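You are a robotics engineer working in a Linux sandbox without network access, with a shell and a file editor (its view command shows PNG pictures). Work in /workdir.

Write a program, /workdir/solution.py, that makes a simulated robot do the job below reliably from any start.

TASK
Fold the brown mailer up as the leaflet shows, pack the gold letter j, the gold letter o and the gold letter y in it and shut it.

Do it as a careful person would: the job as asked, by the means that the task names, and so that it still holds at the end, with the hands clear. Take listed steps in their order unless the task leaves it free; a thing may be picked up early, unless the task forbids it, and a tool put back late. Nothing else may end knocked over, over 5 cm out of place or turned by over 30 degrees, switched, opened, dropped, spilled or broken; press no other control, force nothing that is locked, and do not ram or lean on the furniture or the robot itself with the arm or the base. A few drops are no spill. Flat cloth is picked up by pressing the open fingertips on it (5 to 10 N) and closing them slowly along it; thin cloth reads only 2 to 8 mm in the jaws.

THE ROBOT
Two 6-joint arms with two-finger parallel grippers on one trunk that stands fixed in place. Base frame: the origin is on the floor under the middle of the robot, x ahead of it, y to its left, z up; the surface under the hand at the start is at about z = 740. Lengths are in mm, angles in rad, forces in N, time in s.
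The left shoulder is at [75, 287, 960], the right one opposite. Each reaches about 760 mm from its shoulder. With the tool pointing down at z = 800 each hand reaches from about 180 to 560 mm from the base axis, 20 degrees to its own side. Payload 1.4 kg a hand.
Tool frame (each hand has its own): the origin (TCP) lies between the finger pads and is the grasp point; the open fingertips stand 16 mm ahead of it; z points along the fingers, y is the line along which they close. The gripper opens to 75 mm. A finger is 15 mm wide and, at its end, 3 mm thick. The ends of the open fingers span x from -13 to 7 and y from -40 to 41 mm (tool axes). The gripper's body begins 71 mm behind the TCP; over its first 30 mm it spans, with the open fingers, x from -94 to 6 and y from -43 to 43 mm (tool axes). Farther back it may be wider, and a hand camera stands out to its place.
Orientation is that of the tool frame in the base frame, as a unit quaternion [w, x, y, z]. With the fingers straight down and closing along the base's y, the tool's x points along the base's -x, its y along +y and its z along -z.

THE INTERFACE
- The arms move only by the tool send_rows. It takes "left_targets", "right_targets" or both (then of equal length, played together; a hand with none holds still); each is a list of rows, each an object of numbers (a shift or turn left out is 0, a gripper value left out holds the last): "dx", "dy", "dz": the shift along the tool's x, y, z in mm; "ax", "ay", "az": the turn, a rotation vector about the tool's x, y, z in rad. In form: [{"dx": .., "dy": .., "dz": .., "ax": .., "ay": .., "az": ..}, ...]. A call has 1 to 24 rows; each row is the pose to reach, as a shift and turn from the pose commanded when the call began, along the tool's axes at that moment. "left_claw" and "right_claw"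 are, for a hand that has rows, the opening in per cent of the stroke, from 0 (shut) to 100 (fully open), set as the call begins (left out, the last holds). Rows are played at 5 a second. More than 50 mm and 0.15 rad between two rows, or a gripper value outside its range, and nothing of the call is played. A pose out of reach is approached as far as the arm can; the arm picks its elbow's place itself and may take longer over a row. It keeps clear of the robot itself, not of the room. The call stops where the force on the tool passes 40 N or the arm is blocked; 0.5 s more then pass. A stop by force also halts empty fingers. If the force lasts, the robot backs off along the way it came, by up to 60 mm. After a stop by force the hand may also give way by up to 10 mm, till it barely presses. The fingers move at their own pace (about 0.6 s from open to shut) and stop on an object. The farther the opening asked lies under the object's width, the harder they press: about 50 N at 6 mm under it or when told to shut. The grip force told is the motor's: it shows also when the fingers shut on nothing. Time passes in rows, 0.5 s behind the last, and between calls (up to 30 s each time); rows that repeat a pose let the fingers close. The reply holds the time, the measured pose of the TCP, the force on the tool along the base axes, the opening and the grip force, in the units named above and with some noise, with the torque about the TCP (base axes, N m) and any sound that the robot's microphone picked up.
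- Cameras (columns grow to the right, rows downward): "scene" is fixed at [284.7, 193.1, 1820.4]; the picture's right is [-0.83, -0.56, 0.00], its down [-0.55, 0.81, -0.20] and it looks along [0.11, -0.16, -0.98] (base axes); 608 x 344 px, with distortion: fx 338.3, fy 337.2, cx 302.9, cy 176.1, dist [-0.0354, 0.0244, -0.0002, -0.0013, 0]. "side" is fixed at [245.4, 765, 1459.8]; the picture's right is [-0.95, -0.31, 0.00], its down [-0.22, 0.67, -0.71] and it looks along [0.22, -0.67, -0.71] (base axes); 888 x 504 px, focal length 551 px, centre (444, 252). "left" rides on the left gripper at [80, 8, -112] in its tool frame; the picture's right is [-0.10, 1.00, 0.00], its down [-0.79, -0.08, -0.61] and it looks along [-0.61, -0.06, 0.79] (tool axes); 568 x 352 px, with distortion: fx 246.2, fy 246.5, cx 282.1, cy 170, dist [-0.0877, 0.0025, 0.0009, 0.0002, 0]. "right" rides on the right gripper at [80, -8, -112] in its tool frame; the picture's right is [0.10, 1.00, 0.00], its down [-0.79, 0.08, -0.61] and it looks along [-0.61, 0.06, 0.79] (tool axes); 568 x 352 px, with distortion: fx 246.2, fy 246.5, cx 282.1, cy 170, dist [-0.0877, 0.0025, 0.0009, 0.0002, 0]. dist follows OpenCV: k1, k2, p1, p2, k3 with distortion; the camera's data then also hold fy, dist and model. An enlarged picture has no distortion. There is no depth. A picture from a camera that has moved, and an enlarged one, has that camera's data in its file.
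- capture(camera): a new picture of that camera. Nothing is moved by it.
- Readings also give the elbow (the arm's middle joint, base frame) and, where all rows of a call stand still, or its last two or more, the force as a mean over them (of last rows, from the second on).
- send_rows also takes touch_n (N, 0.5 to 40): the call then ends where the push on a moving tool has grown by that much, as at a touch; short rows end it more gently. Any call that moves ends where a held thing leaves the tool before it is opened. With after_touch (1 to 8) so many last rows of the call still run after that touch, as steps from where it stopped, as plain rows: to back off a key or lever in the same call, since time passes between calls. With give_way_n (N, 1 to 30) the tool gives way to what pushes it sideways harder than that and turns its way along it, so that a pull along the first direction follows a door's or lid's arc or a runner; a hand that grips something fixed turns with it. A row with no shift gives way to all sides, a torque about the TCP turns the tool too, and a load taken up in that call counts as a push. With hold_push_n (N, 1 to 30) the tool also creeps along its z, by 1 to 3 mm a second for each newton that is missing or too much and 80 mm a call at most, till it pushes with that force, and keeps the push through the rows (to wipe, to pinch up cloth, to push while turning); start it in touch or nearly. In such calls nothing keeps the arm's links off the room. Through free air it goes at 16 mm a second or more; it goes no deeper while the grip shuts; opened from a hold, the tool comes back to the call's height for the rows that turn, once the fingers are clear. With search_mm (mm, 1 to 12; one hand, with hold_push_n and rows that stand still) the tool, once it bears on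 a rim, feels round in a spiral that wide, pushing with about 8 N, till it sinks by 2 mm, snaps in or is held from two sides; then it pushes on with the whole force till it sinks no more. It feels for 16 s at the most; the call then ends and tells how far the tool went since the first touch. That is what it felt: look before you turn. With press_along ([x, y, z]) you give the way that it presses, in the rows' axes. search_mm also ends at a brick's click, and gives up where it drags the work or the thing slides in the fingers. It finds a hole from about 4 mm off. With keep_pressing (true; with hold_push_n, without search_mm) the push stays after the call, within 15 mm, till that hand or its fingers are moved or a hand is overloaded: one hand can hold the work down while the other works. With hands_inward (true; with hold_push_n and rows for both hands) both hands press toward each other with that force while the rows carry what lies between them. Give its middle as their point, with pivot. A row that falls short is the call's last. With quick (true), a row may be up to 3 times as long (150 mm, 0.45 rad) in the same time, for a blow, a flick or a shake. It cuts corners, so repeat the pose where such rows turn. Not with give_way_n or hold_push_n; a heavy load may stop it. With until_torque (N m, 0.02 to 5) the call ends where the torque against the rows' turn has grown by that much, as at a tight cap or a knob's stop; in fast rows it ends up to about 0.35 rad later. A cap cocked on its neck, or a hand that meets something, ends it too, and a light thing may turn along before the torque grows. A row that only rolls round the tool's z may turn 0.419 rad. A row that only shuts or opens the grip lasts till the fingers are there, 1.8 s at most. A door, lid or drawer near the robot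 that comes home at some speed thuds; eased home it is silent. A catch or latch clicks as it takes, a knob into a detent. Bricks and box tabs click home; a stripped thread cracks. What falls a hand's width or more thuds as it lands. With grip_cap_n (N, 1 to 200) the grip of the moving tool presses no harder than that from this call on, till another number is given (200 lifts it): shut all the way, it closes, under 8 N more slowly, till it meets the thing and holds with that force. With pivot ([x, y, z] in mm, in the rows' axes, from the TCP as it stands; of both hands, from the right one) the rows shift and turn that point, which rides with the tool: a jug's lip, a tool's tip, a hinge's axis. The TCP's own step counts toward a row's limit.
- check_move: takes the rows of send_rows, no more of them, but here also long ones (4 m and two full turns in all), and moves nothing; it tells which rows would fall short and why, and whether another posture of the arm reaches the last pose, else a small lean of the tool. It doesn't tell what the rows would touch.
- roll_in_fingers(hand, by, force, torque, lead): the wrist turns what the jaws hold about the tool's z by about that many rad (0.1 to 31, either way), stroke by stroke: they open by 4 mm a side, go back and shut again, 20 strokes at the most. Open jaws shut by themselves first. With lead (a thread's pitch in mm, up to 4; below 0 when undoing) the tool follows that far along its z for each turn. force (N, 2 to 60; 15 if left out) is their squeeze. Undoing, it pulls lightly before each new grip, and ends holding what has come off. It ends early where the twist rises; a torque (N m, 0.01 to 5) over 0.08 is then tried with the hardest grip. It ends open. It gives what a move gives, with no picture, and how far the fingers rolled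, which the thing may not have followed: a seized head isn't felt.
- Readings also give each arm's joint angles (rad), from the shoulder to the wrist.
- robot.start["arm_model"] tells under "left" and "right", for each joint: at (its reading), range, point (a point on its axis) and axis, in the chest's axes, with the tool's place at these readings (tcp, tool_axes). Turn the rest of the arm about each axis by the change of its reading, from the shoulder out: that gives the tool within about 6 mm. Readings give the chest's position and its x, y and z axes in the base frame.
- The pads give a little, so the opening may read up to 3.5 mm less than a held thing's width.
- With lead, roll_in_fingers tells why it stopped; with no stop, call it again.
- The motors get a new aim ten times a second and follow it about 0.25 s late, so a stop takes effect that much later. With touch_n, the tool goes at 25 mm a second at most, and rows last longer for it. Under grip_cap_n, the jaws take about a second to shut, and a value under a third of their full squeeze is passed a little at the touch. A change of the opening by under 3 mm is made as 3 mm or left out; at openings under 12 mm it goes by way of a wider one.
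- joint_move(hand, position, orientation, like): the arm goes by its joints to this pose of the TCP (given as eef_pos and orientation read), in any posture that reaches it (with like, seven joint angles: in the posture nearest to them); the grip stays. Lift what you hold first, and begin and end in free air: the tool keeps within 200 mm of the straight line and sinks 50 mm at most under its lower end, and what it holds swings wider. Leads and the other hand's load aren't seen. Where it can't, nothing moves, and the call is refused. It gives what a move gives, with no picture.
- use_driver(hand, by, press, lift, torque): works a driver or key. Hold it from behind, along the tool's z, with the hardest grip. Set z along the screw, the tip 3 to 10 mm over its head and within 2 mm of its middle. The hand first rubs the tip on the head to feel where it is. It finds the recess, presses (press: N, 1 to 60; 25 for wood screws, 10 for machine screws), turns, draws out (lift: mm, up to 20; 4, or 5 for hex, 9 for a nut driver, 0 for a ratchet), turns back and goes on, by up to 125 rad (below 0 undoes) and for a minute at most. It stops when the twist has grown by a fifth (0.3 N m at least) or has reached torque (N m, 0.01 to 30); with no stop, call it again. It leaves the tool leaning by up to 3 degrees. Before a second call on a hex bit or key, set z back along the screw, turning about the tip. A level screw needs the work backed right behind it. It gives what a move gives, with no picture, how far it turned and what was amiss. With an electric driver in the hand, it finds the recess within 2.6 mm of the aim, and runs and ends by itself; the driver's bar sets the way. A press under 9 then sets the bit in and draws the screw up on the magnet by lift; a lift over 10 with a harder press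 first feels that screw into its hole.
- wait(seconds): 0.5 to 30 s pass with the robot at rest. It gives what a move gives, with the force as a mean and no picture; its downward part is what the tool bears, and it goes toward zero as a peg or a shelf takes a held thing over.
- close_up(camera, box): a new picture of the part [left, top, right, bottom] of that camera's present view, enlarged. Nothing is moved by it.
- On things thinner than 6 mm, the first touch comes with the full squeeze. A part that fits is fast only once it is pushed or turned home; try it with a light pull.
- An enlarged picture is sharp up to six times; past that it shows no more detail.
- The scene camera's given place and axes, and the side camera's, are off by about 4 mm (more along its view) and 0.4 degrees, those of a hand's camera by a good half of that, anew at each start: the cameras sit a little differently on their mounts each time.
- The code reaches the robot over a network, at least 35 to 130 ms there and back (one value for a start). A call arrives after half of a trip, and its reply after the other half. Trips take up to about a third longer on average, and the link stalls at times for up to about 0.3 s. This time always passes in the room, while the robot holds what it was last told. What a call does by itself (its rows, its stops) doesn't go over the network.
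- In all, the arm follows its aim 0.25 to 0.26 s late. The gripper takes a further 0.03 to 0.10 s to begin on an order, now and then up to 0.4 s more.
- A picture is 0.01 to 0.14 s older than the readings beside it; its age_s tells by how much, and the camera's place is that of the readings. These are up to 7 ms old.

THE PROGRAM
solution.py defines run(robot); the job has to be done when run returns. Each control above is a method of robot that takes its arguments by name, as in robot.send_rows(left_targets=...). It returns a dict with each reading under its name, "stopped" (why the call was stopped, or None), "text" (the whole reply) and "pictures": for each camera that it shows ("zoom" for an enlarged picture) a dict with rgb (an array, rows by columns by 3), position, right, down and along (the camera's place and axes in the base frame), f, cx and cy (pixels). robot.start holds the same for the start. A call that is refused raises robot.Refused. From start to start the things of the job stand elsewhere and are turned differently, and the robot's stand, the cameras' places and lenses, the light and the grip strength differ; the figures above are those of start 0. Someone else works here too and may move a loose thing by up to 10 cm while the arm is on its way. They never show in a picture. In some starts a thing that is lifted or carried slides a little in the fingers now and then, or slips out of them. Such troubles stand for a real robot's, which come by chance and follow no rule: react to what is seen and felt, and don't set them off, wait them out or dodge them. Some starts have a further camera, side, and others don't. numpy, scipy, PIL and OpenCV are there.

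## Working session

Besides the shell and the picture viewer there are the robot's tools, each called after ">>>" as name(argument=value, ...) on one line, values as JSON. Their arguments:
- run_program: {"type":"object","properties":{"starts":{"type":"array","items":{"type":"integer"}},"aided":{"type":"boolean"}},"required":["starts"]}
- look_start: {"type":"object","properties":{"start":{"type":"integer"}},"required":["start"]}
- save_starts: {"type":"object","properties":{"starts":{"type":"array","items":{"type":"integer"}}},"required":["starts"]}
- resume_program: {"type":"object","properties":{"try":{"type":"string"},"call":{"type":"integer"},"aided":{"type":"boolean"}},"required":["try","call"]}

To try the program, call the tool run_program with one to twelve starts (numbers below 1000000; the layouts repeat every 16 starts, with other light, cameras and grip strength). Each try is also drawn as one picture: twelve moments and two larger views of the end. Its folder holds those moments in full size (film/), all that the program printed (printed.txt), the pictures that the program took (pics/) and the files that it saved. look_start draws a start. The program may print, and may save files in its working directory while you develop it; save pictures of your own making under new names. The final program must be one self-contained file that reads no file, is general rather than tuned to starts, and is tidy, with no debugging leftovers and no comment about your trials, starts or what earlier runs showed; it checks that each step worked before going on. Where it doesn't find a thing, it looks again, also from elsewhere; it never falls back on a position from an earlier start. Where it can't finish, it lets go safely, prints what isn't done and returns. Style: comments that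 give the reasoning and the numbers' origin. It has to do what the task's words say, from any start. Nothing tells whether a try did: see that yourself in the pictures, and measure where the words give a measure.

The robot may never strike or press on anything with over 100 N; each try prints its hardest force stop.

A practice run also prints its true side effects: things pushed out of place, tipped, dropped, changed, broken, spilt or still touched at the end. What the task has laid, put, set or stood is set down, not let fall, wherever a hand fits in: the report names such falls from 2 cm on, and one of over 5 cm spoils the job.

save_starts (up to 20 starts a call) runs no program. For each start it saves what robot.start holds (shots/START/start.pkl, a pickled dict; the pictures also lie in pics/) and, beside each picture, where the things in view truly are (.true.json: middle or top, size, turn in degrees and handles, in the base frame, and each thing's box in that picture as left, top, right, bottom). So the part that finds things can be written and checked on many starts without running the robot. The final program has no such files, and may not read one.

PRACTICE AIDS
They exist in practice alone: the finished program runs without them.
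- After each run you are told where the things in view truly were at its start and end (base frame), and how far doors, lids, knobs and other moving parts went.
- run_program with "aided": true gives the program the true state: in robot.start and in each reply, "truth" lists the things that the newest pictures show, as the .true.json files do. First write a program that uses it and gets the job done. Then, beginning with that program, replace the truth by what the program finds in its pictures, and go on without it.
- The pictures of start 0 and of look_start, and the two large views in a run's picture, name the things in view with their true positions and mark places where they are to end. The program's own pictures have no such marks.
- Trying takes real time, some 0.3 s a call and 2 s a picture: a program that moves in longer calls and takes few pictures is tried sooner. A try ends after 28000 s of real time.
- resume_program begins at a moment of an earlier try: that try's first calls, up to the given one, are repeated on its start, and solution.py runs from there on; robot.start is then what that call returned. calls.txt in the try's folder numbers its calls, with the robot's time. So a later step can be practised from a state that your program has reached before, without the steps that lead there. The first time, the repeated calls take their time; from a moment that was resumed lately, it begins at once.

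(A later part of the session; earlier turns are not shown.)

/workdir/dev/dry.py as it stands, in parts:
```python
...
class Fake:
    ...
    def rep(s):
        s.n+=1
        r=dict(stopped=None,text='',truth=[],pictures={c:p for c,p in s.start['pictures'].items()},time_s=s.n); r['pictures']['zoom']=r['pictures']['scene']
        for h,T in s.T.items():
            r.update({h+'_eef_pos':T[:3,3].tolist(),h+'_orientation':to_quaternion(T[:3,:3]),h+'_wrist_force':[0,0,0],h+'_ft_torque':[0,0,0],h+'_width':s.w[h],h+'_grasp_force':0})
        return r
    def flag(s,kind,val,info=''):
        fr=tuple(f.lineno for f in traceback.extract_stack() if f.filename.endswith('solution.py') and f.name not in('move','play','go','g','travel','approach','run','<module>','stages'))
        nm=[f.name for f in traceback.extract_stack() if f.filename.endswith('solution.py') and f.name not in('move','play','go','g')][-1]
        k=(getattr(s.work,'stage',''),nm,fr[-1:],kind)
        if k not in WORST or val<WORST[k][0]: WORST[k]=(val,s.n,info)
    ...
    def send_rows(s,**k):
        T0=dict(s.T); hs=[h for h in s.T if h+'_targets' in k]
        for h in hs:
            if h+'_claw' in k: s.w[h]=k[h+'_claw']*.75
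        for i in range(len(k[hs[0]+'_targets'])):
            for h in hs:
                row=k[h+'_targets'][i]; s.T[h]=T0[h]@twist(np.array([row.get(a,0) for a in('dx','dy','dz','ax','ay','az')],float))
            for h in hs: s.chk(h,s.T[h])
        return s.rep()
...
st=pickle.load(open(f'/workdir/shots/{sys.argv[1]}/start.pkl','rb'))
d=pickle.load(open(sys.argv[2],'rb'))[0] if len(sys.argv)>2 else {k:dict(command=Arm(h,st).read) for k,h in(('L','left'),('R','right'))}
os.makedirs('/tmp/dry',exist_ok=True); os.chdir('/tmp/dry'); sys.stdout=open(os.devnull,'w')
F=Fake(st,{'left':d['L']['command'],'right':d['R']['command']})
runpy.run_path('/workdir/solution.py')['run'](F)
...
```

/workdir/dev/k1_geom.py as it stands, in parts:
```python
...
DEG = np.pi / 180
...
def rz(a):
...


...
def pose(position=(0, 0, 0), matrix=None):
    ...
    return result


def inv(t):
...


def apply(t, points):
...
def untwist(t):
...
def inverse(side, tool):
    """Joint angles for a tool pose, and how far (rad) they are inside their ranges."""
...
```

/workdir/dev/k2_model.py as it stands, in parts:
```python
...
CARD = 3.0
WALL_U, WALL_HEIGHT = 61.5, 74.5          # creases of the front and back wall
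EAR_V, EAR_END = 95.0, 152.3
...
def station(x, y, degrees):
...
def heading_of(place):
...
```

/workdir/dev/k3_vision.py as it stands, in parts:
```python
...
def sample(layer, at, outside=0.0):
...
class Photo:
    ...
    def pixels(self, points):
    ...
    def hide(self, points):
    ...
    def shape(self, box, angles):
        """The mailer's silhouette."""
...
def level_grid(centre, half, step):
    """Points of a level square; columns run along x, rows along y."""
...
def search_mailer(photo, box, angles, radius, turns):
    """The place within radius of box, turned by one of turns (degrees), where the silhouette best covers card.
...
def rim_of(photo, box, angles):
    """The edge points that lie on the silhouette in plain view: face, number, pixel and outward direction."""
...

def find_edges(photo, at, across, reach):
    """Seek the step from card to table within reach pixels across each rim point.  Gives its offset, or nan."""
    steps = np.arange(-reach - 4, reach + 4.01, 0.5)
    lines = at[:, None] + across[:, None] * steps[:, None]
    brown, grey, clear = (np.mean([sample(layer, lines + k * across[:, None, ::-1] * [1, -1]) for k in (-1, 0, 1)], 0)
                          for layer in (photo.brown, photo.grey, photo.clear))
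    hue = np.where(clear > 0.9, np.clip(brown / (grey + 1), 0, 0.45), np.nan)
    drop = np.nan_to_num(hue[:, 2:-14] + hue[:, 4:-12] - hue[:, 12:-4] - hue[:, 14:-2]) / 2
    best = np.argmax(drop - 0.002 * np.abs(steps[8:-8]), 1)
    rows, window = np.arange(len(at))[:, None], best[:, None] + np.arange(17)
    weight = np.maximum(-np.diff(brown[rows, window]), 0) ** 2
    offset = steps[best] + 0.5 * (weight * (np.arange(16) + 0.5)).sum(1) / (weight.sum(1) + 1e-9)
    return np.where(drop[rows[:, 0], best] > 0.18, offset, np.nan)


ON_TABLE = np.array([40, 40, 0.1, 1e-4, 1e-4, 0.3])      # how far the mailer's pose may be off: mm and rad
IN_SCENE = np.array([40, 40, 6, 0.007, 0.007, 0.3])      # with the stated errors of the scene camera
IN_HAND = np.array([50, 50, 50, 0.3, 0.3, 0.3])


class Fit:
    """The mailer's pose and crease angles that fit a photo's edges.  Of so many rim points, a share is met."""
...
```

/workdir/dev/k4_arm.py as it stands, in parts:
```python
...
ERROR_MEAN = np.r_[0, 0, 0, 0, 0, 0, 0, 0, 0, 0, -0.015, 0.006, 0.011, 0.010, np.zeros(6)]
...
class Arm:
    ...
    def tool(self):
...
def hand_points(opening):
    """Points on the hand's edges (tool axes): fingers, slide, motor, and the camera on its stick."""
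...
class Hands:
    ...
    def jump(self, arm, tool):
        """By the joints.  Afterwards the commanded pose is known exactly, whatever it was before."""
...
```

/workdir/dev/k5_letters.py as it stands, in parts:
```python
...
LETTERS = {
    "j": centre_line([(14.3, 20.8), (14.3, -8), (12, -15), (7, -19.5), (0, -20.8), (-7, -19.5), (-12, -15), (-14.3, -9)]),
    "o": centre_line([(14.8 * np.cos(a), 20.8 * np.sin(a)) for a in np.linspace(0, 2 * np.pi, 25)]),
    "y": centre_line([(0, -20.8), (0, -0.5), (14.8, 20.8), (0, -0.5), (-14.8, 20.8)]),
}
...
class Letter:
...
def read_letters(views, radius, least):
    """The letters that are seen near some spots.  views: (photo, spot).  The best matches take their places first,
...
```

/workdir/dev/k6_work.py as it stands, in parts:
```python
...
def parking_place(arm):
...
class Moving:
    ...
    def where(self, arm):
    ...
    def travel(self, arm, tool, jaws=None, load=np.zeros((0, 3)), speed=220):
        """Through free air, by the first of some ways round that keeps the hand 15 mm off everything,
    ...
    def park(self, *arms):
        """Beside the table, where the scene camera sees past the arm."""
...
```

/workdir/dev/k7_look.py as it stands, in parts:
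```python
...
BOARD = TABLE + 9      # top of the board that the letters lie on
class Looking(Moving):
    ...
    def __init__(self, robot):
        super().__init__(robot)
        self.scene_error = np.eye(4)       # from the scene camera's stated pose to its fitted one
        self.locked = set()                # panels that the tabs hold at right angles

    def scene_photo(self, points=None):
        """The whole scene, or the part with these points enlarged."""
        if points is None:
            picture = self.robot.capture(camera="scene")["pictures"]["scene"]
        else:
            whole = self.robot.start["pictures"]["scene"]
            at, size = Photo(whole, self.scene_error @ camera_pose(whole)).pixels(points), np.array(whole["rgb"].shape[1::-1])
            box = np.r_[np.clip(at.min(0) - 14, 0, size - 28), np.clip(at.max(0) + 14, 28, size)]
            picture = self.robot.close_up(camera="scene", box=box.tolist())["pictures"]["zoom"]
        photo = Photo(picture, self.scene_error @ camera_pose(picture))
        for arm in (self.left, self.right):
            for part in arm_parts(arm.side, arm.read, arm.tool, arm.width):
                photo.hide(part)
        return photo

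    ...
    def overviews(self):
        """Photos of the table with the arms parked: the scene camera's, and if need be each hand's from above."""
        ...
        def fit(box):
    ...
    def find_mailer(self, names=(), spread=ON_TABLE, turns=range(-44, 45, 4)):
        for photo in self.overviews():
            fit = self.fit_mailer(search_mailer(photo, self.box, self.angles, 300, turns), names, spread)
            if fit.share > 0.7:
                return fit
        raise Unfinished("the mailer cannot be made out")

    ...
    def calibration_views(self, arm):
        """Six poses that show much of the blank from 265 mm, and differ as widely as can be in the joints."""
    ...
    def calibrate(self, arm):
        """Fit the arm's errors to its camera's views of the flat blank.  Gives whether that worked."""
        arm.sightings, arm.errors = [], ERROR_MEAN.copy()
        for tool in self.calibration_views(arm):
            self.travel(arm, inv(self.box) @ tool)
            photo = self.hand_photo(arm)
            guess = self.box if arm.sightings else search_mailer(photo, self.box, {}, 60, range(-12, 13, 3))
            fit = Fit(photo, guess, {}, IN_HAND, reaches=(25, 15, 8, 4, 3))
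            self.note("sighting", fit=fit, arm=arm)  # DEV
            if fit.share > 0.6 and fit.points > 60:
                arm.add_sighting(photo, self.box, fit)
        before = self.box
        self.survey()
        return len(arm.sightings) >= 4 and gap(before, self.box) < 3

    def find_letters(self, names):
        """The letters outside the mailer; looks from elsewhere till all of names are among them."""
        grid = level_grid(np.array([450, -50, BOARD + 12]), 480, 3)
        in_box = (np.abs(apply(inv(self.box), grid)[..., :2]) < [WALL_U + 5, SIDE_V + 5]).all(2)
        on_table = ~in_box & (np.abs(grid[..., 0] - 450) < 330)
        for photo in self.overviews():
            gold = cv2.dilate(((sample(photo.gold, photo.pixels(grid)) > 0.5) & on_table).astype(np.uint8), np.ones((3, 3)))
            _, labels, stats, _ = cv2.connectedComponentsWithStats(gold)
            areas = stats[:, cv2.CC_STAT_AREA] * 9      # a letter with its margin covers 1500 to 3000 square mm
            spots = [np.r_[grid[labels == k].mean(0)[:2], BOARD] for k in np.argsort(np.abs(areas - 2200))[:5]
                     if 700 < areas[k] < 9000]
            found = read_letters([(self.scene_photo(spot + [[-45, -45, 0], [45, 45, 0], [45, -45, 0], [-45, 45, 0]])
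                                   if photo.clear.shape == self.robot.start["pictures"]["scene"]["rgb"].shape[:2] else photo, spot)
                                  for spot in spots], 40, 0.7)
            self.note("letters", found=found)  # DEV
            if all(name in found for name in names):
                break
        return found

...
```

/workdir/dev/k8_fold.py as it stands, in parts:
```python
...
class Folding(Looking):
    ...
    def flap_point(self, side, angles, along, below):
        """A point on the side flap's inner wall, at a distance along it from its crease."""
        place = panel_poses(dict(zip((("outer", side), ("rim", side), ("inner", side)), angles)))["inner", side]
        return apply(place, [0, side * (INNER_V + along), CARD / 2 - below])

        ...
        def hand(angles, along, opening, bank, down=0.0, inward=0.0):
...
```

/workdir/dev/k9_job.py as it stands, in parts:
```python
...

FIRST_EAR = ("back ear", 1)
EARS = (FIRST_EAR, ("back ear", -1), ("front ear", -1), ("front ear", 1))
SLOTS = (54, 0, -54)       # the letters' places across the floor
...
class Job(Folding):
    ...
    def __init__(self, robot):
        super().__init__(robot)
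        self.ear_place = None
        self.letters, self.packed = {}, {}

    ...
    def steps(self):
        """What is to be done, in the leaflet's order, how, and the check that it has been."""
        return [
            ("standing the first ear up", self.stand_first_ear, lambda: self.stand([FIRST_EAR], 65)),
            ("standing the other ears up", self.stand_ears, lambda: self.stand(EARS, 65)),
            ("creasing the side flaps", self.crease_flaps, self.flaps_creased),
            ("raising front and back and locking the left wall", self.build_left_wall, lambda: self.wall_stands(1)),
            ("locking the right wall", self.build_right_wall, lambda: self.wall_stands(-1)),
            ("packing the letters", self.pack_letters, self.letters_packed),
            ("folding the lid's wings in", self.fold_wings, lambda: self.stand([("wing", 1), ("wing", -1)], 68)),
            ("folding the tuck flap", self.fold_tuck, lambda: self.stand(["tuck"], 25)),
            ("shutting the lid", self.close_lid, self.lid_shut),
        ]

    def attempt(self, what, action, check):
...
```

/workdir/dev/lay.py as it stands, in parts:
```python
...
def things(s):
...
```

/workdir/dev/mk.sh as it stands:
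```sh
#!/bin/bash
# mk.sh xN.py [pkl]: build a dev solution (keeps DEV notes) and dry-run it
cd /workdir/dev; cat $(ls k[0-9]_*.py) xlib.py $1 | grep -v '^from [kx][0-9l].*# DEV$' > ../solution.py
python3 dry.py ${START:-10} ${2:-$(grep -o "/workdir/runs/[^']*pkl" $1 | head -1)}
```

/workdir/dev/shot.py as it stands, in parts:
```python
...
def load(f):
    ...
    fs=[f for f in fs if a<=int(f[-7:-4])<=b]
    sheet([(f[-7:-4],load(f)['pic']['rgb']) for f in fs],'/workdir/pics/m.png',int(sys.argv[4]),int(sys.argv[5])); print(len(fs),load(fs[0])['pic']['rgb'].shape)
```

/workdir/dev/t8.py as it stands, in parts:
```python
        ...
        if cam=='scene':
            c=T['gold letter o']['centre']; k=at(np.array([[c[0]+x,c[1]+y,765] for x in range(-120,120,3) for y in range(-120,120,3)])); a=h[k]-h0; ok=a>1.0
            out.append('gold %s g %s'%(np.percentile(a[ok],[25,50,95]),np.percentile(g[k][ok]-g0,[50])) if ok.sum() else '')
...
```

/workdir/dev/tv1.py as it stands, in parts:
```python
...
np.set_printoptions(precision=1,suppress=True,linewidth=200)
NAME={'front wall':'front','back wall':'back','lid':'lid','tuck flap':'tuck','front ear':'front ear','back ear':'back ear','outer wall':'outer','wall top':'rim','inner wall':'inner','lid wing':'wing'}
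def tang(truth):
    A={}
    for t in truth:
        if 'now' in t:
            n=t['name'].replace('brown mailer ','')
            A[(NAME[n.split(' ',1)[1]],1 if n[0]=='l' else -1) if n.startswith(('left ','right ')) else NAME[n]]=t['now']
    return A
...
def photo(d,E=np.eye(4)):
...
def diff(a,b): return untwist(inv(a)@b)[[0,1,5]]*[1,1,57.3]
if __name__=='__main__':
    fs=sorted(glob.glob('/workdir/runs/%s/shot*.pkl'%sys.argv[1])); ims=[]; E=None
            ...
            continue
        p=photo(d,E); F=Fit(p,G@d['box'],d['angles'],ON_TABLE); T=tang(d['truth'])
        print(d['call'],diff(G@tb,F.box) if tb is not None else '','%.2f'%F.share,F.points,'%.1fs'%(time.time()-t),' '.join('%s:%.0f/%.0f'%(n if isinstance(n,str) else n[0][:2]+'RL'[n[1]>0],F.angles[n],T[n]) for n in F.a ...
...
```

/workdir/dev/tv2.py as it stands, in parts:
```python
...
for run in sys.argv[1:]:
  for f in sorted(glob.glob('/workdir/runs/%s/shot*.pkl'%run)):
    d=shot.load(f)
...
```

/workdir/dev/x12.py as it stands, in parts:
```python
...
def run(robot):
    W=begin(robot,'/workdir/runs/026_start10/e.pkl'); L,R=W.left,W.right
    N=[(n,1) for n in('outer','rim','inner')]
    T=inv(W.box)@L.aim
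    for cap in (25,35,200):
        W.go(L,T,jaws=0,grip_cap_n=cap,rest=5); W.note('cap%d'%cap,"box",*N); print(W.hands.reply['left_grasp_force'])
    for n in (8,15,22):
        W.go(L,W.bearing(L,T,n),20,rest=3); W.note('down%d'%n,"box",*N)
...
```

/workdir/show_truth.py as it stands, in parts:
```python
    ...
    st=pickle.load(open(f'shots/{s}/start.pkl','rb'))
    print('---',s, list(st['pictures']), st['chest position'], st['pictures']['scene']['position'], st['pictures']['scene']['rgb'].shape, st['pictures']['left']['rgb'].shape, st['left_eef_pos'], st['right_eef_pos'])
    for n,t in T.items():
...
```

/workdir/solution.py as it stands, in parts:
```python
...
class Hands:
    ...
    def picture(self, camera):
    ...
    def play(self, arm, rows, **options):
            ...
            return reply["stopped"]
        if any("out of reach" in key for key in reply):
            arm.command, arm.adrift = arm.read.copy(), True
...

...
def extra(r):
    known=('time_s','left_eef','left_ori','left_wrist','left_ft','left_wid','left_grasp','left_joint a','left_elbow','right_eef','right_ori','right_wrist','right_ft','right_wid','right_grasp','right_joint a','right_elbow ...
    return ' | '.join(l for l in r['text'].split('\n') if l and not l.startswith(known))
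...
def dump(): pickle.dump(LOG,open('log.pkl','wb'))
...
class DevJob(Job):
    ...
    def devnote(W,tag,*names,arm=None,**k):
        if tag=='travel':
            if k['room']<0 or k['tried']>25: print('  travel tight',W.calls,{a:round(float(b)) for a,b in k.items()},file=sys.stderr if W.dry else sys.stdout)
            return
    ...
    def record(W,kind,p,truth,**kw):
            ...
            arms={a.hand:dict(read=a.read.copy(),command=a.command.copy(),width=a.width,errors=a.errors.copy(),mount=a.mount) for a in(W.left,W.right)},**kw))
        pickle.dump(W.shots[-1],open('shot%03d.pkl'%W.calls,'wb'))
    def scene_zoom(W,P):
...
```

```bash
cd /workdir/dev && python3 - <<'E'
def sub(s,a,b,n=1):
    assert s.count(a)>=1,a
    return s.replace(a,b) if n==0 else s.replace(a,b,n)
s=open('k7_look.py').read()
i=s.index('        for photo in self.overviews():\n            gold'); j=s.index('            self.note("letters"')
s=s[:i]+'''        for by_hand, photo in enumerate(self.overviews()):
            gold = (sample(photo.gold, photo.pixels(grid)) > 0.5) & on_table
            _, labels, stats, _ = cv2.connectedComponentsWithStats(cv2.dilate(gold.astype(np.uint8), np.ones((3, 3))))
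            areas = stats[:, cv2.CC_STAT_AREA] * 9      # a letter with its margin covers 1500 to 3000 square mm
            spots = [np.r_[grid[labels == k].mean(0)[:2], BOARD] for k in np.argsort(np.abs(areas - 2200))[:5]
                     if 700 < areas[k] < 9000]
            found = read_letters([(photo if by_hand else self.scene_photo(level_grid(spot, 45, 45).reshape(-1, 3)), spot)
                                  for spot in spots], 40, 0.7)
'''+s[j:]
open('k7_look.py','w').write(s)

s=open('dry.py').read()
s=sub(s,"        for h,T in s.T.items():\n            r.update(","""        st=[f.name for f in traceback.extract_stack()]; fw=max([0]+[v for k,v in dict(straddle=60,hold_wall=9,pinch=2.4,raise_wall=2.4,hold_lid=2.4,pack=10).items() if k in st and 'travel' not in st or k=='pack' and k in st])
        if 'seat_tabs' in st: r['heard']='click'
        for h,T in s.T.items():
            r.update(""")
s=sub(s,"h+'_width':s.w[h],","h+'_width':max(s.w[h],fw),")
s=sub(s,"'run','<module>','stages'))","'run','<module>','attempt','park','reach'))")
s=sub(s,"d=pickle.load(open(sys.argv[2],'rb'))[0] if len(sys.argv)>2 else {k:dict(command=Arm(h,st).read) for k,h in(('L','left'),('R','right'))}","d=pickle.load(open(sys.argv[2],'rb'))['arms'] if len(sys.argv)>2 else {h:dict(command=Arm(h,st).read) for h in('left','right')}")
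s=sub(s,"{'left':d['L']['command'],'right':d['R']['command']}","{h:d[h]['command'] for h in d}")
s=sub(s,"sys.stdout=open(os.devnull,'w')","")
open('dry.py','w').write(s)
E
cat > xlib.py <<'E'
from k9_job import *  # DEV
import pickle, time, os, sys, traceback
np.set_printoptions(precision=1,suppress=True,linewidth=200)
NAME={'front wall':'front','back wall':'back','lid':'lid','tuck flap':'tuck','front ear':'front ear','back ear':'back ear','outer wall':'outer','wall top':'rim','inner wall':'inner','lid wing':'wing'}
CODE={'front':'F','back':'B','lid':'Lid','tuck':'Tk','front ear':'fe','back ear':'be','outer':'o','rim':'t','inner':'i','wing':'w'}
def code(n): return CODE[n] if isinstance(n,str) else ('L' if n[1]>0 else 'R')+CODE[n[0]]
def tang(truth):
    A={}
    for t in truth or []:
        if 'now' in t:
            n=t['name'].replace('brown mailer ','')
            A[(NAME[n.split(' ',1)[1]],1 if n[0]=='l' else -1) if n.startswith(('left ','right ')) else NAME[n]]=t['now']
    return A
def tbox(truth):
    for t in truth or []:
        if t['name']=='brown mailer': return station(*t['centre'][:2],t['yaw']+90),t['tilt']
    return None,None
def tletters(truth): return {t['name'][-1]:pose(np.array(t['centre'])-[0,0,8],rz(t['yaw']*DEG)) for t in truth or [] if 'gold letter' in t['name']}
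def diff(a,b): return untwist(inv(a)@b)[[0,1,5]]*[1,1,57.3]
def xyh(b): return np.r_[b[:2,3],heading_of(b)].round()
def extra(r):
    known=('time_s','left_eef','left_ori','left_wrist','left_ft','left_wid','left_grasp','left_joint a','left_elbow','right_eef','right_ori','right_wrist','right_ft','right_wid','right_grasp','right_joint a','right_elbow','chest','left joints allow','right joints allow','left_mean','right_mean')
    return ' | '.join(l for l in r['text'].split('\n') if l and not l.startswith(known))
KEEP=('box','angles','locked','seated','scene_error','ear_place','G','calls')
class DevJob(Job):
    def __init__(W,robot,saved=None):
        W.calls=0; W.last='left'; W.dry=getattr(robot,'dry',0) is True; W.truth=None; W.G=None; W.stage=''; W.quiet=('grip','hold','scooped','free','pinch'); W.out=open('log.txt','w',buffering=1); W.time=0
        start=saved['start'] if saved else robot.start
        class Count:
            def __getattr__(s,n):
                if n=='start': return start
                f=getattr(robot,n)
                if not callable(f) or n=='Refused': return f
                def g(**k):
                    W.calls+=1; r=f(**k); W.time=r.get('time_s',W.time)
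                    for h in('left','right'):
                        if h+'_targets' in k: W.last=h
                    if 'heard' in r or r['stopped'] or 'out of reach' in r['text'] or 'leant' in r['text']: W.log(' *',extra(r)[:200])
                    if r.get('truth'): W.truth=r['truth']
                    return r
                return g
        super().__init__(Count()); W.note=W.devnote; W.hands.reply=robot.start
        if saved:
            W.__dict__.update(saved['job']); W.packed={n:Letter(*a) for n,a in saved['packed'].items()}
            for a in(W.left,W.right): a.__dict__.update(saved['arms'][a.hand])
        if W.dry: robot.work=W
        if W.dry and os.environ.get('CARD'): W.bearing=lambda arm,tool,*a,**k: tool
    def log(W,*a): print(W.calls,*a,file=W.out)
    def keep(W,name):
        pickle.dump(dict(start={k:v for k,v in W.robot.start.items()},job={k:getattr(W,k) for k in KEEP},packed={n:(l.name,l.line,l.place) for n,l in W.packed.items()},
            arms={a.hand:{**a.__dict__,'sightings':[]} for a in(W.left,W.right)}),open('%s_%d.pkl'%(name,W.calls),'wb'))
        W.log('== kept',name,'t=%.0f'%W.time,W.tstate(W.truth))
    def tstate(W,truth,names=None):
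        b,tilt=tbox(truth); A=tang(truth)
        return ('box%s t%.0f '%(xyh(b if W.G is None else W.G@b),tilt) if b is not None and (names is None or 'box' in names) else '')+' '.join('%s=%.0f'%(code(n),a) for n,a in A.items() if (abs(a)>3 if names is None else n in names))
    def devnote(W,tag,*names,arm=None,fit=None,found=None,**k):
        if tag=='travel':
            if k['room']<0 or k['tried']>25: W.log(' travel tight',{a:round(float(b)) for a,b in k.items()}); W.dry and print(W.stage,'travel tight',k,file=sys.stderr)
        elif tag=='look':
            b=tbox(W.truth)[0]
            if b is not None and W.G is None: W.G=W.box@inv(b); W.log('frame',diff(b,W.box))
            e=diff(W.G@b,W.box) if b is not None else np.zeros(3); m=diff(k['before'],W.box)
            if np.abs(e).max()>2 or np.abs(m).max()>3 or fit.share<.85: W.log(' look moved',m,'err',e,'share %.2f'%fit.share,fit.points)
        elif tag=='survey':
            A=tang(W.truth); W.log('survey',xyh(W.box),' '.join('%s=%.0f/%.0f'%(code(n),W.angles[n],A.get(n,np.nan)) for n in names))
        elif tag=='sighting': W.log('sighting',arm.hand,'%.2f'%fit.share,fit.points,untwist(inv(W.box)@fit.box)*[1,1,1,57,57,57])
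        elif found is not None:
            T=tletters(W.truth); G=np.eye(4) if W.G is None else W.G
            W.log(tag,' '.join('%s %.2f %s e%s'%(n,l.score,xyh(inv(W.box)@l.place) if tag=='inside' else xyh(l.place),(xyh(l.place)-xyh(G@T[l.name])) if l.name in T else '?') for n,l in found.items()),
                  {n:apply(inv(W.box)@G,p[:3,3]).round().tolist() for n,p in T.items()} if tag=='inside' else '')
        elif tag not in W.quiet:
            a=arm or getattr(W.hands,W.last)
            W.log(tag,a.hand[0],apply(W.where(a),[0,0,16]).round(),'F',(W.box[:3,:3].T@a.force).round(),'w',a.width,W.tstate(W.hands.reply.get('truth'),names))
    def record(W,photo,kind):
        if W.dry: return photo
        p=dict(photo.picture); p['rgb']=cv2.imencode('.png',p['rgb'])[1]
        pickle.dump(dict(kind=kind,call=W.calls,stage=W.stage,pic=p,camera=photo.camera,clear=cv2.imencode('.png',photo.clear)[1],truth=W.truth,G=W.G,box=W.box,angles=dict(W.angles),locked=set(W.locked)),open('shot%03d.pkl'%W.calls,'wb'))
        return photo
    def scene_photo(W,points=None): return W.record(super().scene_photo(points),'scene' if points is None else 'zoom')
    def hand_photo(W,arm): return W.record(super().hand_photo(arm),arm.hand)
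    def retreat(W):
        W.log('!! retreat',repr(sys.exc_info()[1]),[f.name for f in traceback.extract_tb(sys.exc_info()[2])][1:5],W.tstate(W.truth)); super().retreat()
class DryJob(DevJob):
    def look(W): return 0
    def survey(W,*n): W.park(W.right,W.left)
    def locate(W):
        import lay; W.box=tbox(lay.things(int(os.environ.get('START',10))).values())[0]
        for a in(W.right,W.left): W.hands.jump(a,parking_place(a))
        for a in(W.left,W.right):
            V=W.calibration_views(a); print(a.hand,len(V),np.ptp([inverse(a.side,t)[0] for t in V],axis=0).round(1))
            for t in V: W.travel(a,inv(W.box)@t)
            W.park(a)
    def find_letters(W,names):
        import lay; W.park(W.left,W.right); return {n:Letter(n,LETTERS[n],p) for n,p in tletters(lay.things(int(os.environ.get('START',10))).values()).items() if n in names}
    def see_letter(W,arm,l): l.score=1; return l
    def lid_angle(W): super().lid_angle(); return 90
    def look_inside(W): super().look_inside(); return {}
    def hand_photo(W,arm):
        p=W.robot.start['pictures'][arm.hand]; ph=Photo(p,arm.tool@arm.mount); h=hand_points(arm.width); ph.hide(apply(arm.tool,h[h[:,2]>-80])); return ph
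def dev_run(robot,path=None,first=0,last=9,cls=DevJob):
    W=(DryJob if getattr(robot,'dry',0) is True else cls)(robot,path and pickle.load(open(path,'rb')))
    try:
        if not path: W.locate(); W.keep('cal')
        for what,action,check in W.steps()[first:last]:
            W.stage=action.__name__; W.attempt(what,action,check); W.keep(W.stage)
    except (Unfinished,Setback,robot.Refused) as e:
        with contextlib.suppress(Setback,robot.Refused): W.retreat()
        print('STOPPED',W.calls,W.stage,repr(e)); W.log('STOPPED',repr(e))
    else: print('DONE',W.calls,W.time); W.log('DONE')
    return W
E
cat > x21.py <<'E'
from xlib import *  # DEV
def run(robot):
    dev_run(robot)
E
time START=1 ./mk.sh x21.py
```

```text
left 6 [1.1 0.9 1.4 1.2 0.8 2.6]
right 6 [0.3 0.5 0.8 0.5 0.7 1.4]
DONE 358 358pack_letters travel tight {'room': np.float64(2.999999999999991), 'a': np.float64(4.272017955247975), 'b': np.float64(8.57751138026326), 'tried': 65}
pack_letters travel tight {'room': np.float64(3.9763893655151943), 'a': np.float64(11.533531394380539), 'b': np.float64(31.00628855062353), 'tried': 63}
pack_letters travel tight {'room': np.float64(3.0000000000000053), 'a': np.float64(31.943887293825213), 'b': np.float64(8.364932676963683), 'tried': 47}
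pack_letters travel tight {'room': np.float64(3.9763893655151943), 'a': np.float64(8.364933959277202), 'b': np.float64(29.079765144638216), 'tried': 70}
pack_letters travel tight {'room': np.float64(2.99999999999997), 'a': np.float64(32.17784751261664), 'b': np.float64(11.626357834270763), 'tried': 53}
dry ok, calls 358

real	1m5.614s
user	1m5.574s
sys	0m0.124s
```

```bash
cd /workdir/dev && cat > x21.py <<'E'
from xlib import *  # DEV
def run(robot):
    W=dev_run(robot,last=1)
    if not W.dry: W.find_letters('joy')
E
START=14 ./mk.sh x21.py
```

```text
left 6 [1.6 1.  1.4 1.2 1.1 2.8]
right 6 [0.5 0.5 1.  0.7 0.8 1.6]
DONE 34 34
dry ok, calls 34
```

>>> run_program(starts=[1,14], aided=true)

```text
start 1: the program ran to its end; ended at 131 s after 73 calls; force stops 0; side effects: none; picture: runs/048_start1/film.png
truly, at the start (base frame, mm): brown mailer middle [452.0, 265.0, 741.0], turned -81.0 degrees; gold letter j middle [440.0, -59.0, 757.0], turned 97.0 degrees; brown mailer inside top [456.0, 266.0, 743.0], turned -81.0 degrees; gold letter o middle [528.0, -49.0, 757.0], turned 97.0 degrees; gold letter y middle [615.0, -38.0, 757.0], turned 97.0 degrees; brown mailer front wall middle [354.0, 250.0, 741.0], turned to 0.0 degrees (shut 90.0, open 0.0); brown mailer right front ear middle [374.0, 129.0, 741.0], turned to -0.0 degrees (shut 90.0, open 0.0); brown mailer left front ear middle [336.0, 371.0, 741.0], turned to -0.0 degrees (shut 90.0, open 0.0); brown mailer right outer wall middle [473.0, 131.0, 741.0], turned to 0.0 degrees (shut 90.0, open 0.0); brown mailer left outer wall middle [431.0, 400.0, 741.0], turned to 0.0 degrees (shut 90.0, open 0.0); brown mailer right wall top middle [479.0, 91.0, 741.0], turned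 to 0.0 degrees (shut 90.0, open 0.0); brown mailer back wall middle [550.0, 281.0, 741.0], turned to -0.0 degrees (shut 90.0, open 0.0); brown mailer left wall top middle [424.0, 440.0, 741.0], turned to 0.0 degrees (shut 90.0, open 0.0); brown mailer right inner wall middle [485.0, 51.0, 741.0], turned to 0.0 degrees (shut 90.0, open 0.0); brown mailer right back ear middle [567.0, 159.0, 741.0], turned to 0.0 degrees (shut 90.0, open 0.0); brown mailer left inner wall middle [418.0, 480.0, 741.0], turned to 0.0 degrees (shut 90.0, open 0.0)
truly, at the end (base frame, mm): brown mailer middle [452.0, 265.0, 742.0], turned -81.0 degrees; gold letter j middle [440.0, -59.0, 757.0], turned 97.0 degrees; brown mailer inside top [456.0, 266.0, 743.0], turned -81.0 degrees; gold letter o middle [528.0, -49.0, 757.0], turned 97.0 degrees; gold letter y middle [615.0, -38.0, 757.0], turned 97.0 degrees; brown mailer left front ear middle [337.0, 372.0, 742.0], turned to 0.0 degrees (shut 90.0, open 0.0); brown mailer left inner wall middle [419.0, 480.0, 742.0], turned to 0.0 degrees (shut 90.0, open 0.0); brown mailer left wall top middle [425.0, 440.0, 742.0], turned to -0.0 degrees (shut 90.0, open 0.0); brown mailer left outer wall middle [432.0, 400.0, 742.0], turned to 0.0 degrees (shut 90.0, open 0.0); brown mailer front wall middle [355.0, 250.0, 742.0], turned to 0.0 degrees (shut 90.0, open 0.0)
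truly, parts that move: brown mailer front wall turns from 90 (shut) to 0 (open) degrees: 0 at the start, 0 to 0 on the way, 0 at the end; brown mailer right front ear turns from 90 (shut) to 0 (open) degrees: -0 at the start, -0 to 0.1 on the way, 0.1 at the end; brown mailer left front ear turns from 90 (shut) to 0 (open) degrees: -0 at the start, -0 to -0 on the way, 0 at the end; brown mailer right outer wall turns from 90 (shut) to 0 (open) degrees: 0 at the start, -0.2 to 0.7 on the way, 0 at the end; brown mailer left outer wall turns from 90 (shut) to 0 (open) degrees: 0 at the start, 0 to 0.5 on the way, 0 at the end; brown mailer right wall top turns from 90 (shut) to 0 (open) degrees: 0 at the start, -0.1 to 1.9 on the way, -0.1 at the end; brown mailer back wall turns from 90 (shut) to 0 (open) degrees: -0 at the start, -1.1 to -0 on the way, -0 at the end; brown mailer left wall top turns from 90 (shut) to 0 (open) degrees: 0 at the start, -0.1 to 0 on the way, -0 at the end
DONE 69 130.0

start 14: the program ran to its end; ended at 125 s after 74 calls; force stops 0; side effects: none; picture: runs/048_start14/film.png
truly, at the start (base frame, mm): brown mailer middle [394.0, 278.0, 741.0], turned -77.0 degrees; gold letter j middle [557.0, -138.0, 757.0], turned 165.0 degrees; brown mailer inside top [398.0, 278.0, 743.0], turned -77.0 degrees; gold letter o middle [580.0, -53.0, 757.0], turned 165.0 degrees; gold letter y middle [602.0, 32.0, 757.0], turned 165.0 degrees; brown mailer front wall middle [297.0, 256.0, 741.0], turned to 0.0 degrees (shut 90.0, open 0.0); brown mailer right front ear middle [325.0, 136.0, 741.0], turned to -0.0 degrees (shut 90.0, open 0.0); brown mailer left front ear middle [271.0, 376.0, 741.0], turned to -0.0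 degrees (shut 90.0, open 0.0); brown mailer right outer wall middle [424.0, 145.0, 741.0], turned to 0.0 degrees (shut 90.0, open 0.0); brown mailer left outer wall middle [364.0, 410.0, 741.0], turned to 0.0 degrees (shut 90.0, open 0.0); brown mailer back wall middle [490.0, 299.0, 741.0], turned to -0.0 degrees (shut 90.0, open 0.0); brown mailer right wall top middle [433.0, 105.0, 741.0], turned to 0.0 degrees (shut 90.0, open 0.0); brown mailer left wall top middle [355.0, 450.0, 741.0], turned to 0.0 degrees (shut 90.0, open 0.0); brown mailer right back ear middle [516.0, 179.0, 741.0], turned to 0.0 degrees (shut 90.0, open 0.0); brown mailer left back ear middle [462.0, 419.0, 741.0], turned to 0.0 degrees (shut 90.0, open 0.0); brown mailer right inner wall middle [441.0, 66.0, 741.0], turned to 0.0 degrees (shut 90.0, open 0.0)
truly, at the end (base frame, mm): brown mailer middle [394.0, 278.0, 742.0], turned -77.0 degrees; gold letter j middle [557.0, -138.0, 757.0], turned 165.0 degrees; brown mailer inside top [398.0, 279.0, 743.0], turned -77.0 degrees; gold letter o middle [580.0, -53.0, 757.0], turned 165.0 degrees; gold letter y middle [602.0, 32.0, 757.0], turned 165.0 degrees; brown mailer left inner wall middle [346.0, 489.0, 742.0], turned to -0.0 degrees (shut 90.0, open 0.0); brown mailer left front ear middle [272.0, 376.0, 742.0], turned to 0.0 degrees (shut 90.0, open 0.0); brown mailer left wall top middle [355.0, 450.0, 742.0], turned to -0.0 degrees (shut 90.0, open 0.0); brown mailer left outer wall middle [364.0, 410.0, 742.0], turned to 0.0 degrees (shut 90.0, open 0.0); brown mailer left back ear middle [468.0, 392.0, 769.0], turned to 89.2 degrees (shut 90.0, open 0.0); brown mailer front wall middle [297.0, 256.0, 742.0], turned to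 0.0 degrees (shut 90.0, open 0.0)
truly, parts that move: brown mailer front wall turns from 90 (shut) to 0 (open) degrees: 0 at the start, 0 to 0 on the way, 0 at the end; brown mailer right front ear turns from 90 (shut) to 0 (open) degrees: -0 at the start, -0 to -0 on the way, 0 at the end; brown mailer left front ear turns from 90 (shut) to 0 (open) degrees: -0 at the start, -0 to -0 on the way, 0 at the end; brown mailer right outer wall turns from 90 (shut) to 0 (open) degrees: 0 at the start, -0.1 to 0 on the way, 0 at the end; brown mailer left outer wall turns from 90 (shut) to 0 (open) degrees: 0 at the start, 0 to 0 on the way, 0 at the end; brown mailer back wall turns from 90 (shut) to 0 (open) degrees: -0 at the start, -0 to -0 on the way, -0 at the end; brown mailer right wall top turns from 90 (shut) to 0 (open) degrees: 0 at the start, -0.1 to 0 on the way, -0.1 at the end; brown mailer left wall top turns from 90 (shut) to 0 (open) degrees: 0 at the start, 0 to 0 on the way, -0 at the end
DONE 70 124.7
```

```bash
cd /workdir/runs; cat 048_start1/log.txt 048_start14/log.txt
```

```text
4 frame [-1.8  5.9  0.3]
4  look moved [ 49.3 220.6   9.3] err [-0.  0. -0.] share 1.00 328
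9 sighting left 0.94 160 [  2.5 -13.9  13.1  -2.7   0.7   1.5]
12 sighting left 0.70 146 [ -4.4 -13.2  -0.4  -0.2   2.    0.9]
15 sighting left 1.00 102 [-4.3  9.7 -2.3  1.   0.7 -0.3]
18 sighting left 1.00 108 [ 9.6  9.2 -6.7  0.4 -1.2  0.2]
21 sighting left 0.71 144 [-7.1 -1.9 -3.2 -0.5  1.4 -1. ]
24 sighting left 0.99 155 [ 3.2  0.5 -2.3  0.3 -0.7  0. ]
26 survey [449. 271.   9.] 
31 sighting right 0.97 181 [ 1.9 -8.8  3.1  0.7  0.7 -2.9]
34 sighting right 0.98 92 [ 3.5  2.2  2.9  0.3 -0.8  0.1]
37 sighting right 0.96 110 [ 0.1 -0.7  0.2 -0.3 -0.2 -0.3]
40 sighting right 0.96 99 [-1.7  0.4  1.1 -0.2 -0.1 -0.3]
43 sighting right 0.99 113 [ 0.1 -0.2  0.3 -0.1  0.   0. ]
46 sighting right 0.98 167 [ 0.7 -0.5  0.2 -0.1  0.2 -0.2]
48 survey [449. 271.   9.] 
48 == kept cal t=76 box[449. 271.   9.] t0 
57 raised l [ 96. 116.  30.] F [ 2.  0. 19.] w 50.9 Lbe=53
64 over l [91. 58. 16.] F [-1.  1.  3.] w 0.0 Lbe=172
69 survey [450. 271.   9.] Lbe=91/nan
69 == kept stand_first_ear t=130 box[449. 271.   9.] t0 
69 DONE
73 letters j 0.97 [440. -53.  96.] e[ 1.  0. -1.] o 0.97 [526. -43. -84.] e[  -1.    0. -181.] y 0.97 [613. -32.  98.] e[-1.  0.  1.] 
4 frame [ -2.5 -14.4  -0.5]
4  look moved [ -5.2 213.4  12.5] err [0. 0. 0.] share 1.00 329
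9 sighting left 0.99 154 [-4.4 19.2 -2.9  1.5 -1.4  0.2]
12 sighting left 0.99 141 [ 5.7  8.8 -4.4 -0.3  0.2 -0.2]
15 sighting left 1.00 103 [-2.6  0.7  1.1  0.4  0.  -0.2]
18 sighting left 0.94 145 [ 2.2 -0.8  0.8  0.2 -0.   0.1]
21 sighting left 1.00 128 [-1.7  0.6 -0.9  0.1  0.3 -0.1]
24 sighting left 1.00 109 [ 0.7  1.1 -0.5 -0.1 -0.2  0.2]
26 survey [395. 263.  13.] 
31 sighting right 1.00 153 [-5.4 15.3 18.4  2.5  0.7 -1.9]
34 sighting right 1.00 76 [ 0.2  6.2  1.7  0.4 -0.1 -0.9]
37 sighting right 0.90 140 [ 4.1  3.2  2.   0.3 -0.1 -0.1]
40 sighting right 1.00 98 [-0.  -0.4 -0.9  0.2  0.1  0.2]
43 sighting right 1.00 119 [ 2.4 -1.5  0.5  0.2 -0.2 -0.2]
46 sighting right 1.00 109 [ 2.1 -1.8 -0.4  0.  -0.  -0. ]
49 survey [395. 263.  13.] 
49 == kept cal t=74 box[395. 263.  13.] t0 
58 raised l [ 94. 110.  20.] F [-3.  0. 17.] w 53.2 Lbe=52
65 over l [89. 53.  9.] F [-1.  1.  2.] w 0.0 Lbe=172
70 survey [395. 264.  12.] Lbe=97/89
70 == kept stand_first_ear t=125 box[395. 263.  13.] t0 Lbe=89
70 DONE
74 letters j 0.96 [ 556. -152.  166.] e[2. 2. 1.] y 0.96 [602.  17. 164.] e[ 1.  1. -1.] o 0.95 [579. -67. -14.] e[   1.    2. -179.] 
```

```bash
cd /workdir/dev && cat > tv.py <<'E'
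from xlib import *; import glob, shot
def load(f):
    d=shot.load(f); p=Photo(d['pic'],d['camera']); p.clear=cv2.imdecode(d['clear'],0); return d,p
def draw(p,box,A):
    im=p.picture['rgb'].copy(); im[p.clear==0]=im[p.clear==0]//2+np.uint8([0,0,90])
    f,n,at,ac=rim_of(p,box,A); o=find_edges(p,at,ac,3)
    for a,k in zip(at,o): cv2.circle(im,tuple(np.round(a).astype(int).tolist()),1,(0,255,0) if abs(k)<1.5 else (255,0,0),-1)
    return im
def grid(ims,cols,k=1.,out='/workdir/pics/m.png'):
    h=max(m.shape[0] for t,m in ims); w=max(m.shape[1] for t,m in ims); M=np.zeros((h*((len(ims)-1)//cols+1),w*cols,3),np.uint8)
    for i,(t,m) in enumerate(ims):
        m=m.copy(); cv2.putText(m,str(t),(3,22),0,.8,(255,255,0),2); M[i//cols*h:i//cols*h+m.shape[0],i%cols*w:i%cols*w+m.shape[1]]=m
    cv2.imwrite(out,cv2.resize(M,None,fx=k,fy=k,interpolation=cv2.INTER_AREA)[...,::-1])
def shots(run,a=0,b=9999): return [f for f in sorted(glob.glob('/workdir/runs/%s/shot*.pkl'%run),key=lambda f:int(f.split('shot')[-1][:-4])) if a<=int(f.split('shot')[-1][:-4])<=b]
if __name__=='__main__':
    L=[load(f) for f in shots(sys.argv[1],int(sys.argv[2]),int(sys.argv[3]))]
    grid([(d['call'],p.picture['rgb']) for d,p in L],int(sys.argv[4]),float(sys.argv[5]))
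E
python3 - <<'E'
import sys; sys.path.insert(0,'/workdir/dev')
from tv import *
ims=[]
for f in shots('048_start1',9,24):
    d,p=load(f); g=d['box'] if d['call']>9 else search_mailer(p,d['box'],{},60,range(-12,13,3)); F=Fit(p,g,{},IN_HAND,reaches=(25,15,8,4,3)); ims.append((d['call'],draw(p,F.box,{})))
grid(ims,2)
E
```

```text
(no output)
```

View /workdir/pics/m.png

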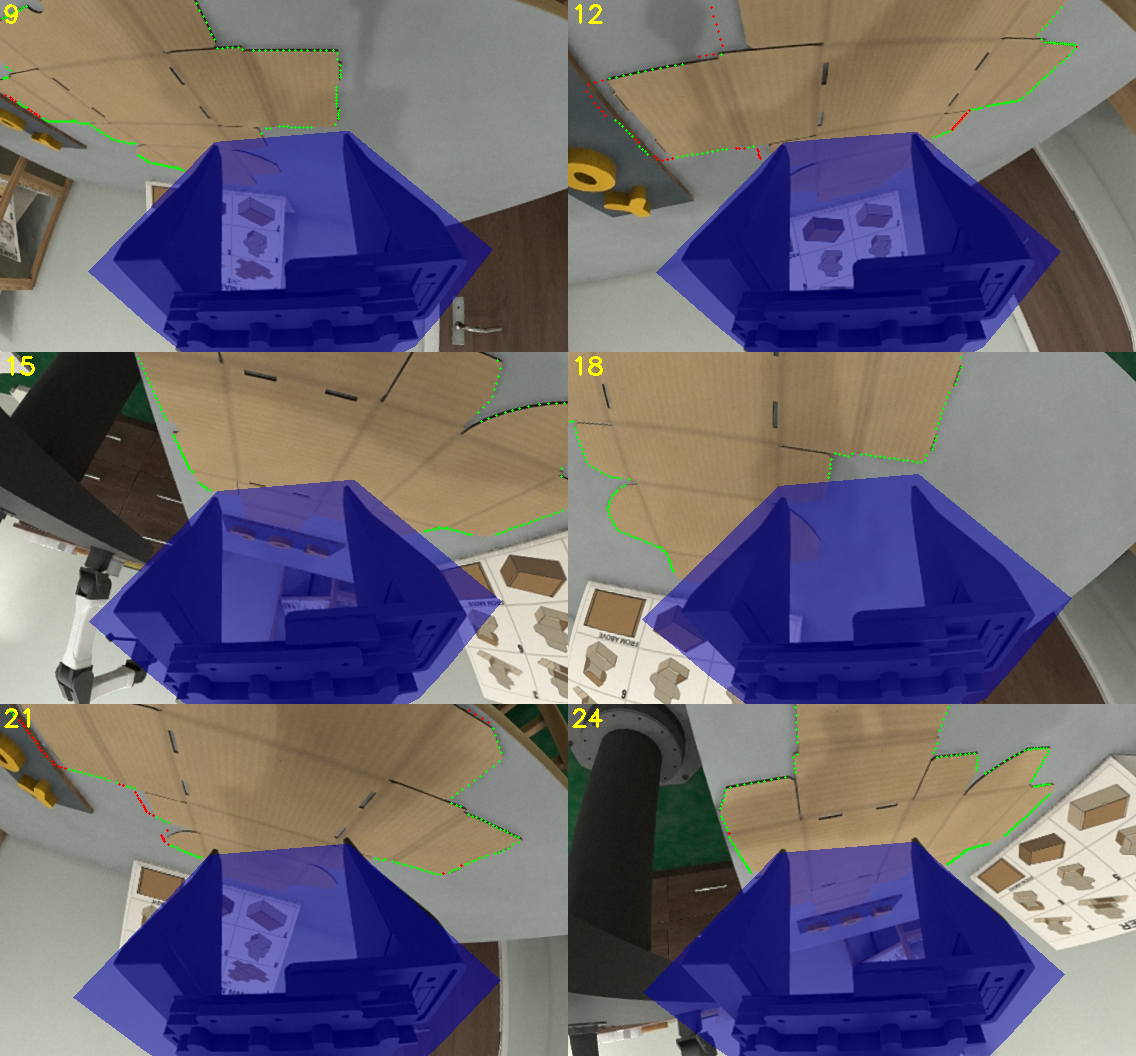

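```bash
cd /workdir/dev && python3 - <<'E'
def sub(s,a,b,n=1):
    assert s.count(a)>=1,a
    return s.replace(a,b) if n==0 else s.replace(a,b,n)
s=open('k3_vision.py').read()
i=s.index('def find_edges'); j=s.index('ON_TABLE =')
s=s[:i]+'''def find_edges(photo, at, across, reach):
    """Seek the step from card to table within reach pixels across each rim point.  Gives its offset, or nan.
    The wider the search, the broader a band of card it asks for, to pass over other things' brown edges."""
    band = max(8, reach)       # in half pixels
    steps = np.arange(-2 * reach - band, 2 * reach + band + 1) / 2
    lines = at[:, None] + across[:, None] * steps[:, None]
    brown, grey, clear = (np.mean([sample(layer, lines + k * across[:, None, ::-1] * [1, -1]) for k in (-1, 0, 1)], 0)
                          for layer in (photo.brown, photo.grey, photo.clear))
    hue = np.where(clear > 0.9, np.clip(brown / (grey + 1), 0, 0.45), np.nan)
    windows = np.lib.stride_tricks.sliding_window_view(hue, 2 * band + 1, axis=1)
    drop = np.nan_to_num(windows[..., 1:band - 2].mean(2) - windows[..., band + 3:-1].mean(2))
    best = np.argmax(drop - 0.002 * np.abs(steps[band:-band]), 1)
    rows, near = np.arange(len(at))[:, None], best[:, None] + band + np.arange(-8, 9)
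    weight = np.maximum(-np.diff(brown[rows, near]), 0) ** 2 + 1e-9
    offset = (weight * (steps[near[:, 1:]] - 0.25)).sum(1) / weight.sum(1)
    return np.where(drop[rows[:, 0], best] > 0.18, offset, np.nan)


'''+s[j:]
open('k3_vision.py','w').write(s)
s=open('k7_look.py').read()
s=sub(s,'''            guess = self.box if arm.sightings else search_mailer(photo, self.box, {}, 60, range(-12, 13, 3))
            fit = Fit(photo, guess, {}, IN_HAND, reaches=(25, 15, 8, 4, 3))
''','''            fit = max((Fit(photo, guess, {}, IN_HAND, reaches=(25, 15, 8, 4, 3))
                       for guess in (self.box, search_mailer(photo, self.box, {}, 60, range(-12, 13, 3)))),
                      key=lambda fit: fit.share)
''')
s=sub(s,"fit.share > 0.6 and fit.points > 60","fit.share > 0.87 and fit.points > 60")
s=sub(s,"len(arm.sightings) >= 4","len(arm.sightings) >= 5")
s=sub(s,"arm.sightings, arm.errors = [], ERROR_MEAN.copy()","arm.sightings = []")
open('k7_look.py','w').write(s)
E
python3 - <<'E'
import sys; sys.path.insert(0,'/workdir/dev')
from tv import *
for run in ('048_start1','048_start14'):
  for f in shots(run,9,46):
    d,p=load(f)
    if d['kind'] in('left','right'):
        Fs=[Fit(p,g,{},IN_HAND,reaches=(25,15,8,4,3)) for g in(d['box'],search_mailer(p,d['box'],{},60,range(-12,13,3)))]
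        print(d['call'],['%.2f'%F.share for F in Fs],untwist(inv(Fs[0].box)@Fs[1].box)*[1,1,1,57,57,57])
E
sed -i "s/F=Fit(p,G@d\['box'\],d\['angles'\],ON_TABLE)/F=Fit(p,G@d['box'],d['angles'],ON_TABLE,[n for n in d['angles'] if d['call']<290 or n in('lid','tuck') or n[0]=='wing'])/" tv1.py; python3 tv1.py 047_start9 1 | tail -22
```

```text
9 ['0.93', '0.93'] [ 0. -0. -0. -0. -0. -0.]
12 ['1.00', '1.00'] [-0. -0.  0. -0.  0. -0.]
15 ['1.00', '1.00'] [ 0.1 -0.1  0.  -0.   0.   0. ]
18 ['1.00', '1.00'] [ 0.  0. -0. -0. -0. -0.]
21 ['0.71', '0.71'] [ 0.  0. -0.  0.  0.  0.]
24 ['0.99', '0.99'] [ 0.  0.  0. -0.  0.  0.]
28 ['0.00', '0.00'] [-21.8  40.    0.    0.    0.   -9. ]
31 ['0.99', '0.99'] [ 0. -0. -0.  0. -0.  0.]
34 ['0.98', '0.98'] [ 0.  0. -0.  0. -0.  0.]
37 ['0.96', '0.96'] [0. 0. 0. 0. 0. 0.]
40 ['0.99', '0.99'] [-0. -0.  0. -0.  0. -0.]
43 ['0.99', '0.99'] [0. 0. 0. 0. 0. 0.]
46 ['0.98', '0.98'] [0. 0. 0. 0. 0. 0.]
9 ['0.99', '0.99'] [ 0. -0. -0. -0. -0. -0.]
12 ['0.99', '0.99'] [0. 0. 0. 0. 0. 0.]
15 ['1.00', '1.00'] [0. 0. 0. 0. 0. 0.]
18 ['0.94', '0.94'] [ 0. -0.  0. -0.  0.  0.]
21 ['1.00', '1.00'] [ 0.  0. -0. -0. -0. -0.]
24 ['1.00', '1.00'] [0. 0. 0. 0. 0. 0.]
28 ['0.00', '0.00'] [-19.1  24.7   0.    0.    0.   -3. ]
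31 ['1.00', '1.00'] [-0. -0.  0. -0.  0. -0.]
34 ['1.00', '1.00'] [ 0.  0.  0. -0.  0. -0.]
37 ['0.90', '0.90'] [ 0.  0.  0.  0.  0. -0.]
40 ['1.00', '1.00'] [0. 0. 0. 0. 0. 0.]
43 ['1.00', '1.00'] [ 0. -0. -0.  0. -0. -0.]
46 ['1.00', '1.00'] [0. 0. 0. 0. 0. 0.]
158 [-0.7  0.   0.2] 1.00 316 0.1s 
167 [-0.7  0.1  0.2] 0.97 332 0.1s 
171 [-0.8  0.1  0.2] 0.98 328 0.1s 
179 [-0.6 -0.   0.2] 0.99 286 0.2s 
185 [-0.6  1.2 -0.2] 1.00 296 0.2s 
188 [-0.6  1.2 -0.1] 0.99 358 0.2s 
197 [0.3 1.2 0. ] 1.00 361 0.2s 
206 [-0.1  0.7 -0.1] 0.99 360 0.2s 
219 [-0.2  0.7 -0.1] 0.99 174 0.2s 
228 [0.2 1.1 0.3] 0.93 176 0.2s ouL:47/42
240 [-0.4  0.9  0. ] 0.97 173 0.2s 
265 [-1.2  1.7  0. ] 0.96 149 0.2s inL:90/97 riL:90/83
268 [-0.9 -0.1  0.1] 0.99 193 0.2s inL:90/97 riL:90/83
293 [ 0.8  1.8 -0.9] 0.60 149 0.1s inL:90/98 inR:90/96 riL:90/82
299 [-0.2  0.6  0.3] 0.81 210 0.1s inL:90/97 riL:90/82
354 [-0.8  0.  -0.3] 0.82 211 0.1s inL:90/97 riL:90/82
358 [-0.6  0.2  0.6] 0.94 146 0.1s inL:90/97 riL:90/82 riR:90/84
370 [-1.3  0.3  0.3] 0.99 193 0.1s inR:90/96 riR:90/84
374 [-0.7  0.3  0.1] 0.99 142 0.1s inR:90/96 riL:90/82 riR:90/84
380 [-0.4  0.5  0.5] 0.99 113 0.1s inR:90/96 riR:90/84
394 [-0.6  1.   0.1] 0.97 118 0.1s inL:90/97 riL:90/82 wiL:89/84
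418 [-0.6  0.7  0.6] 0.99 175 0.1s inL:90/97 riL:90/82
```

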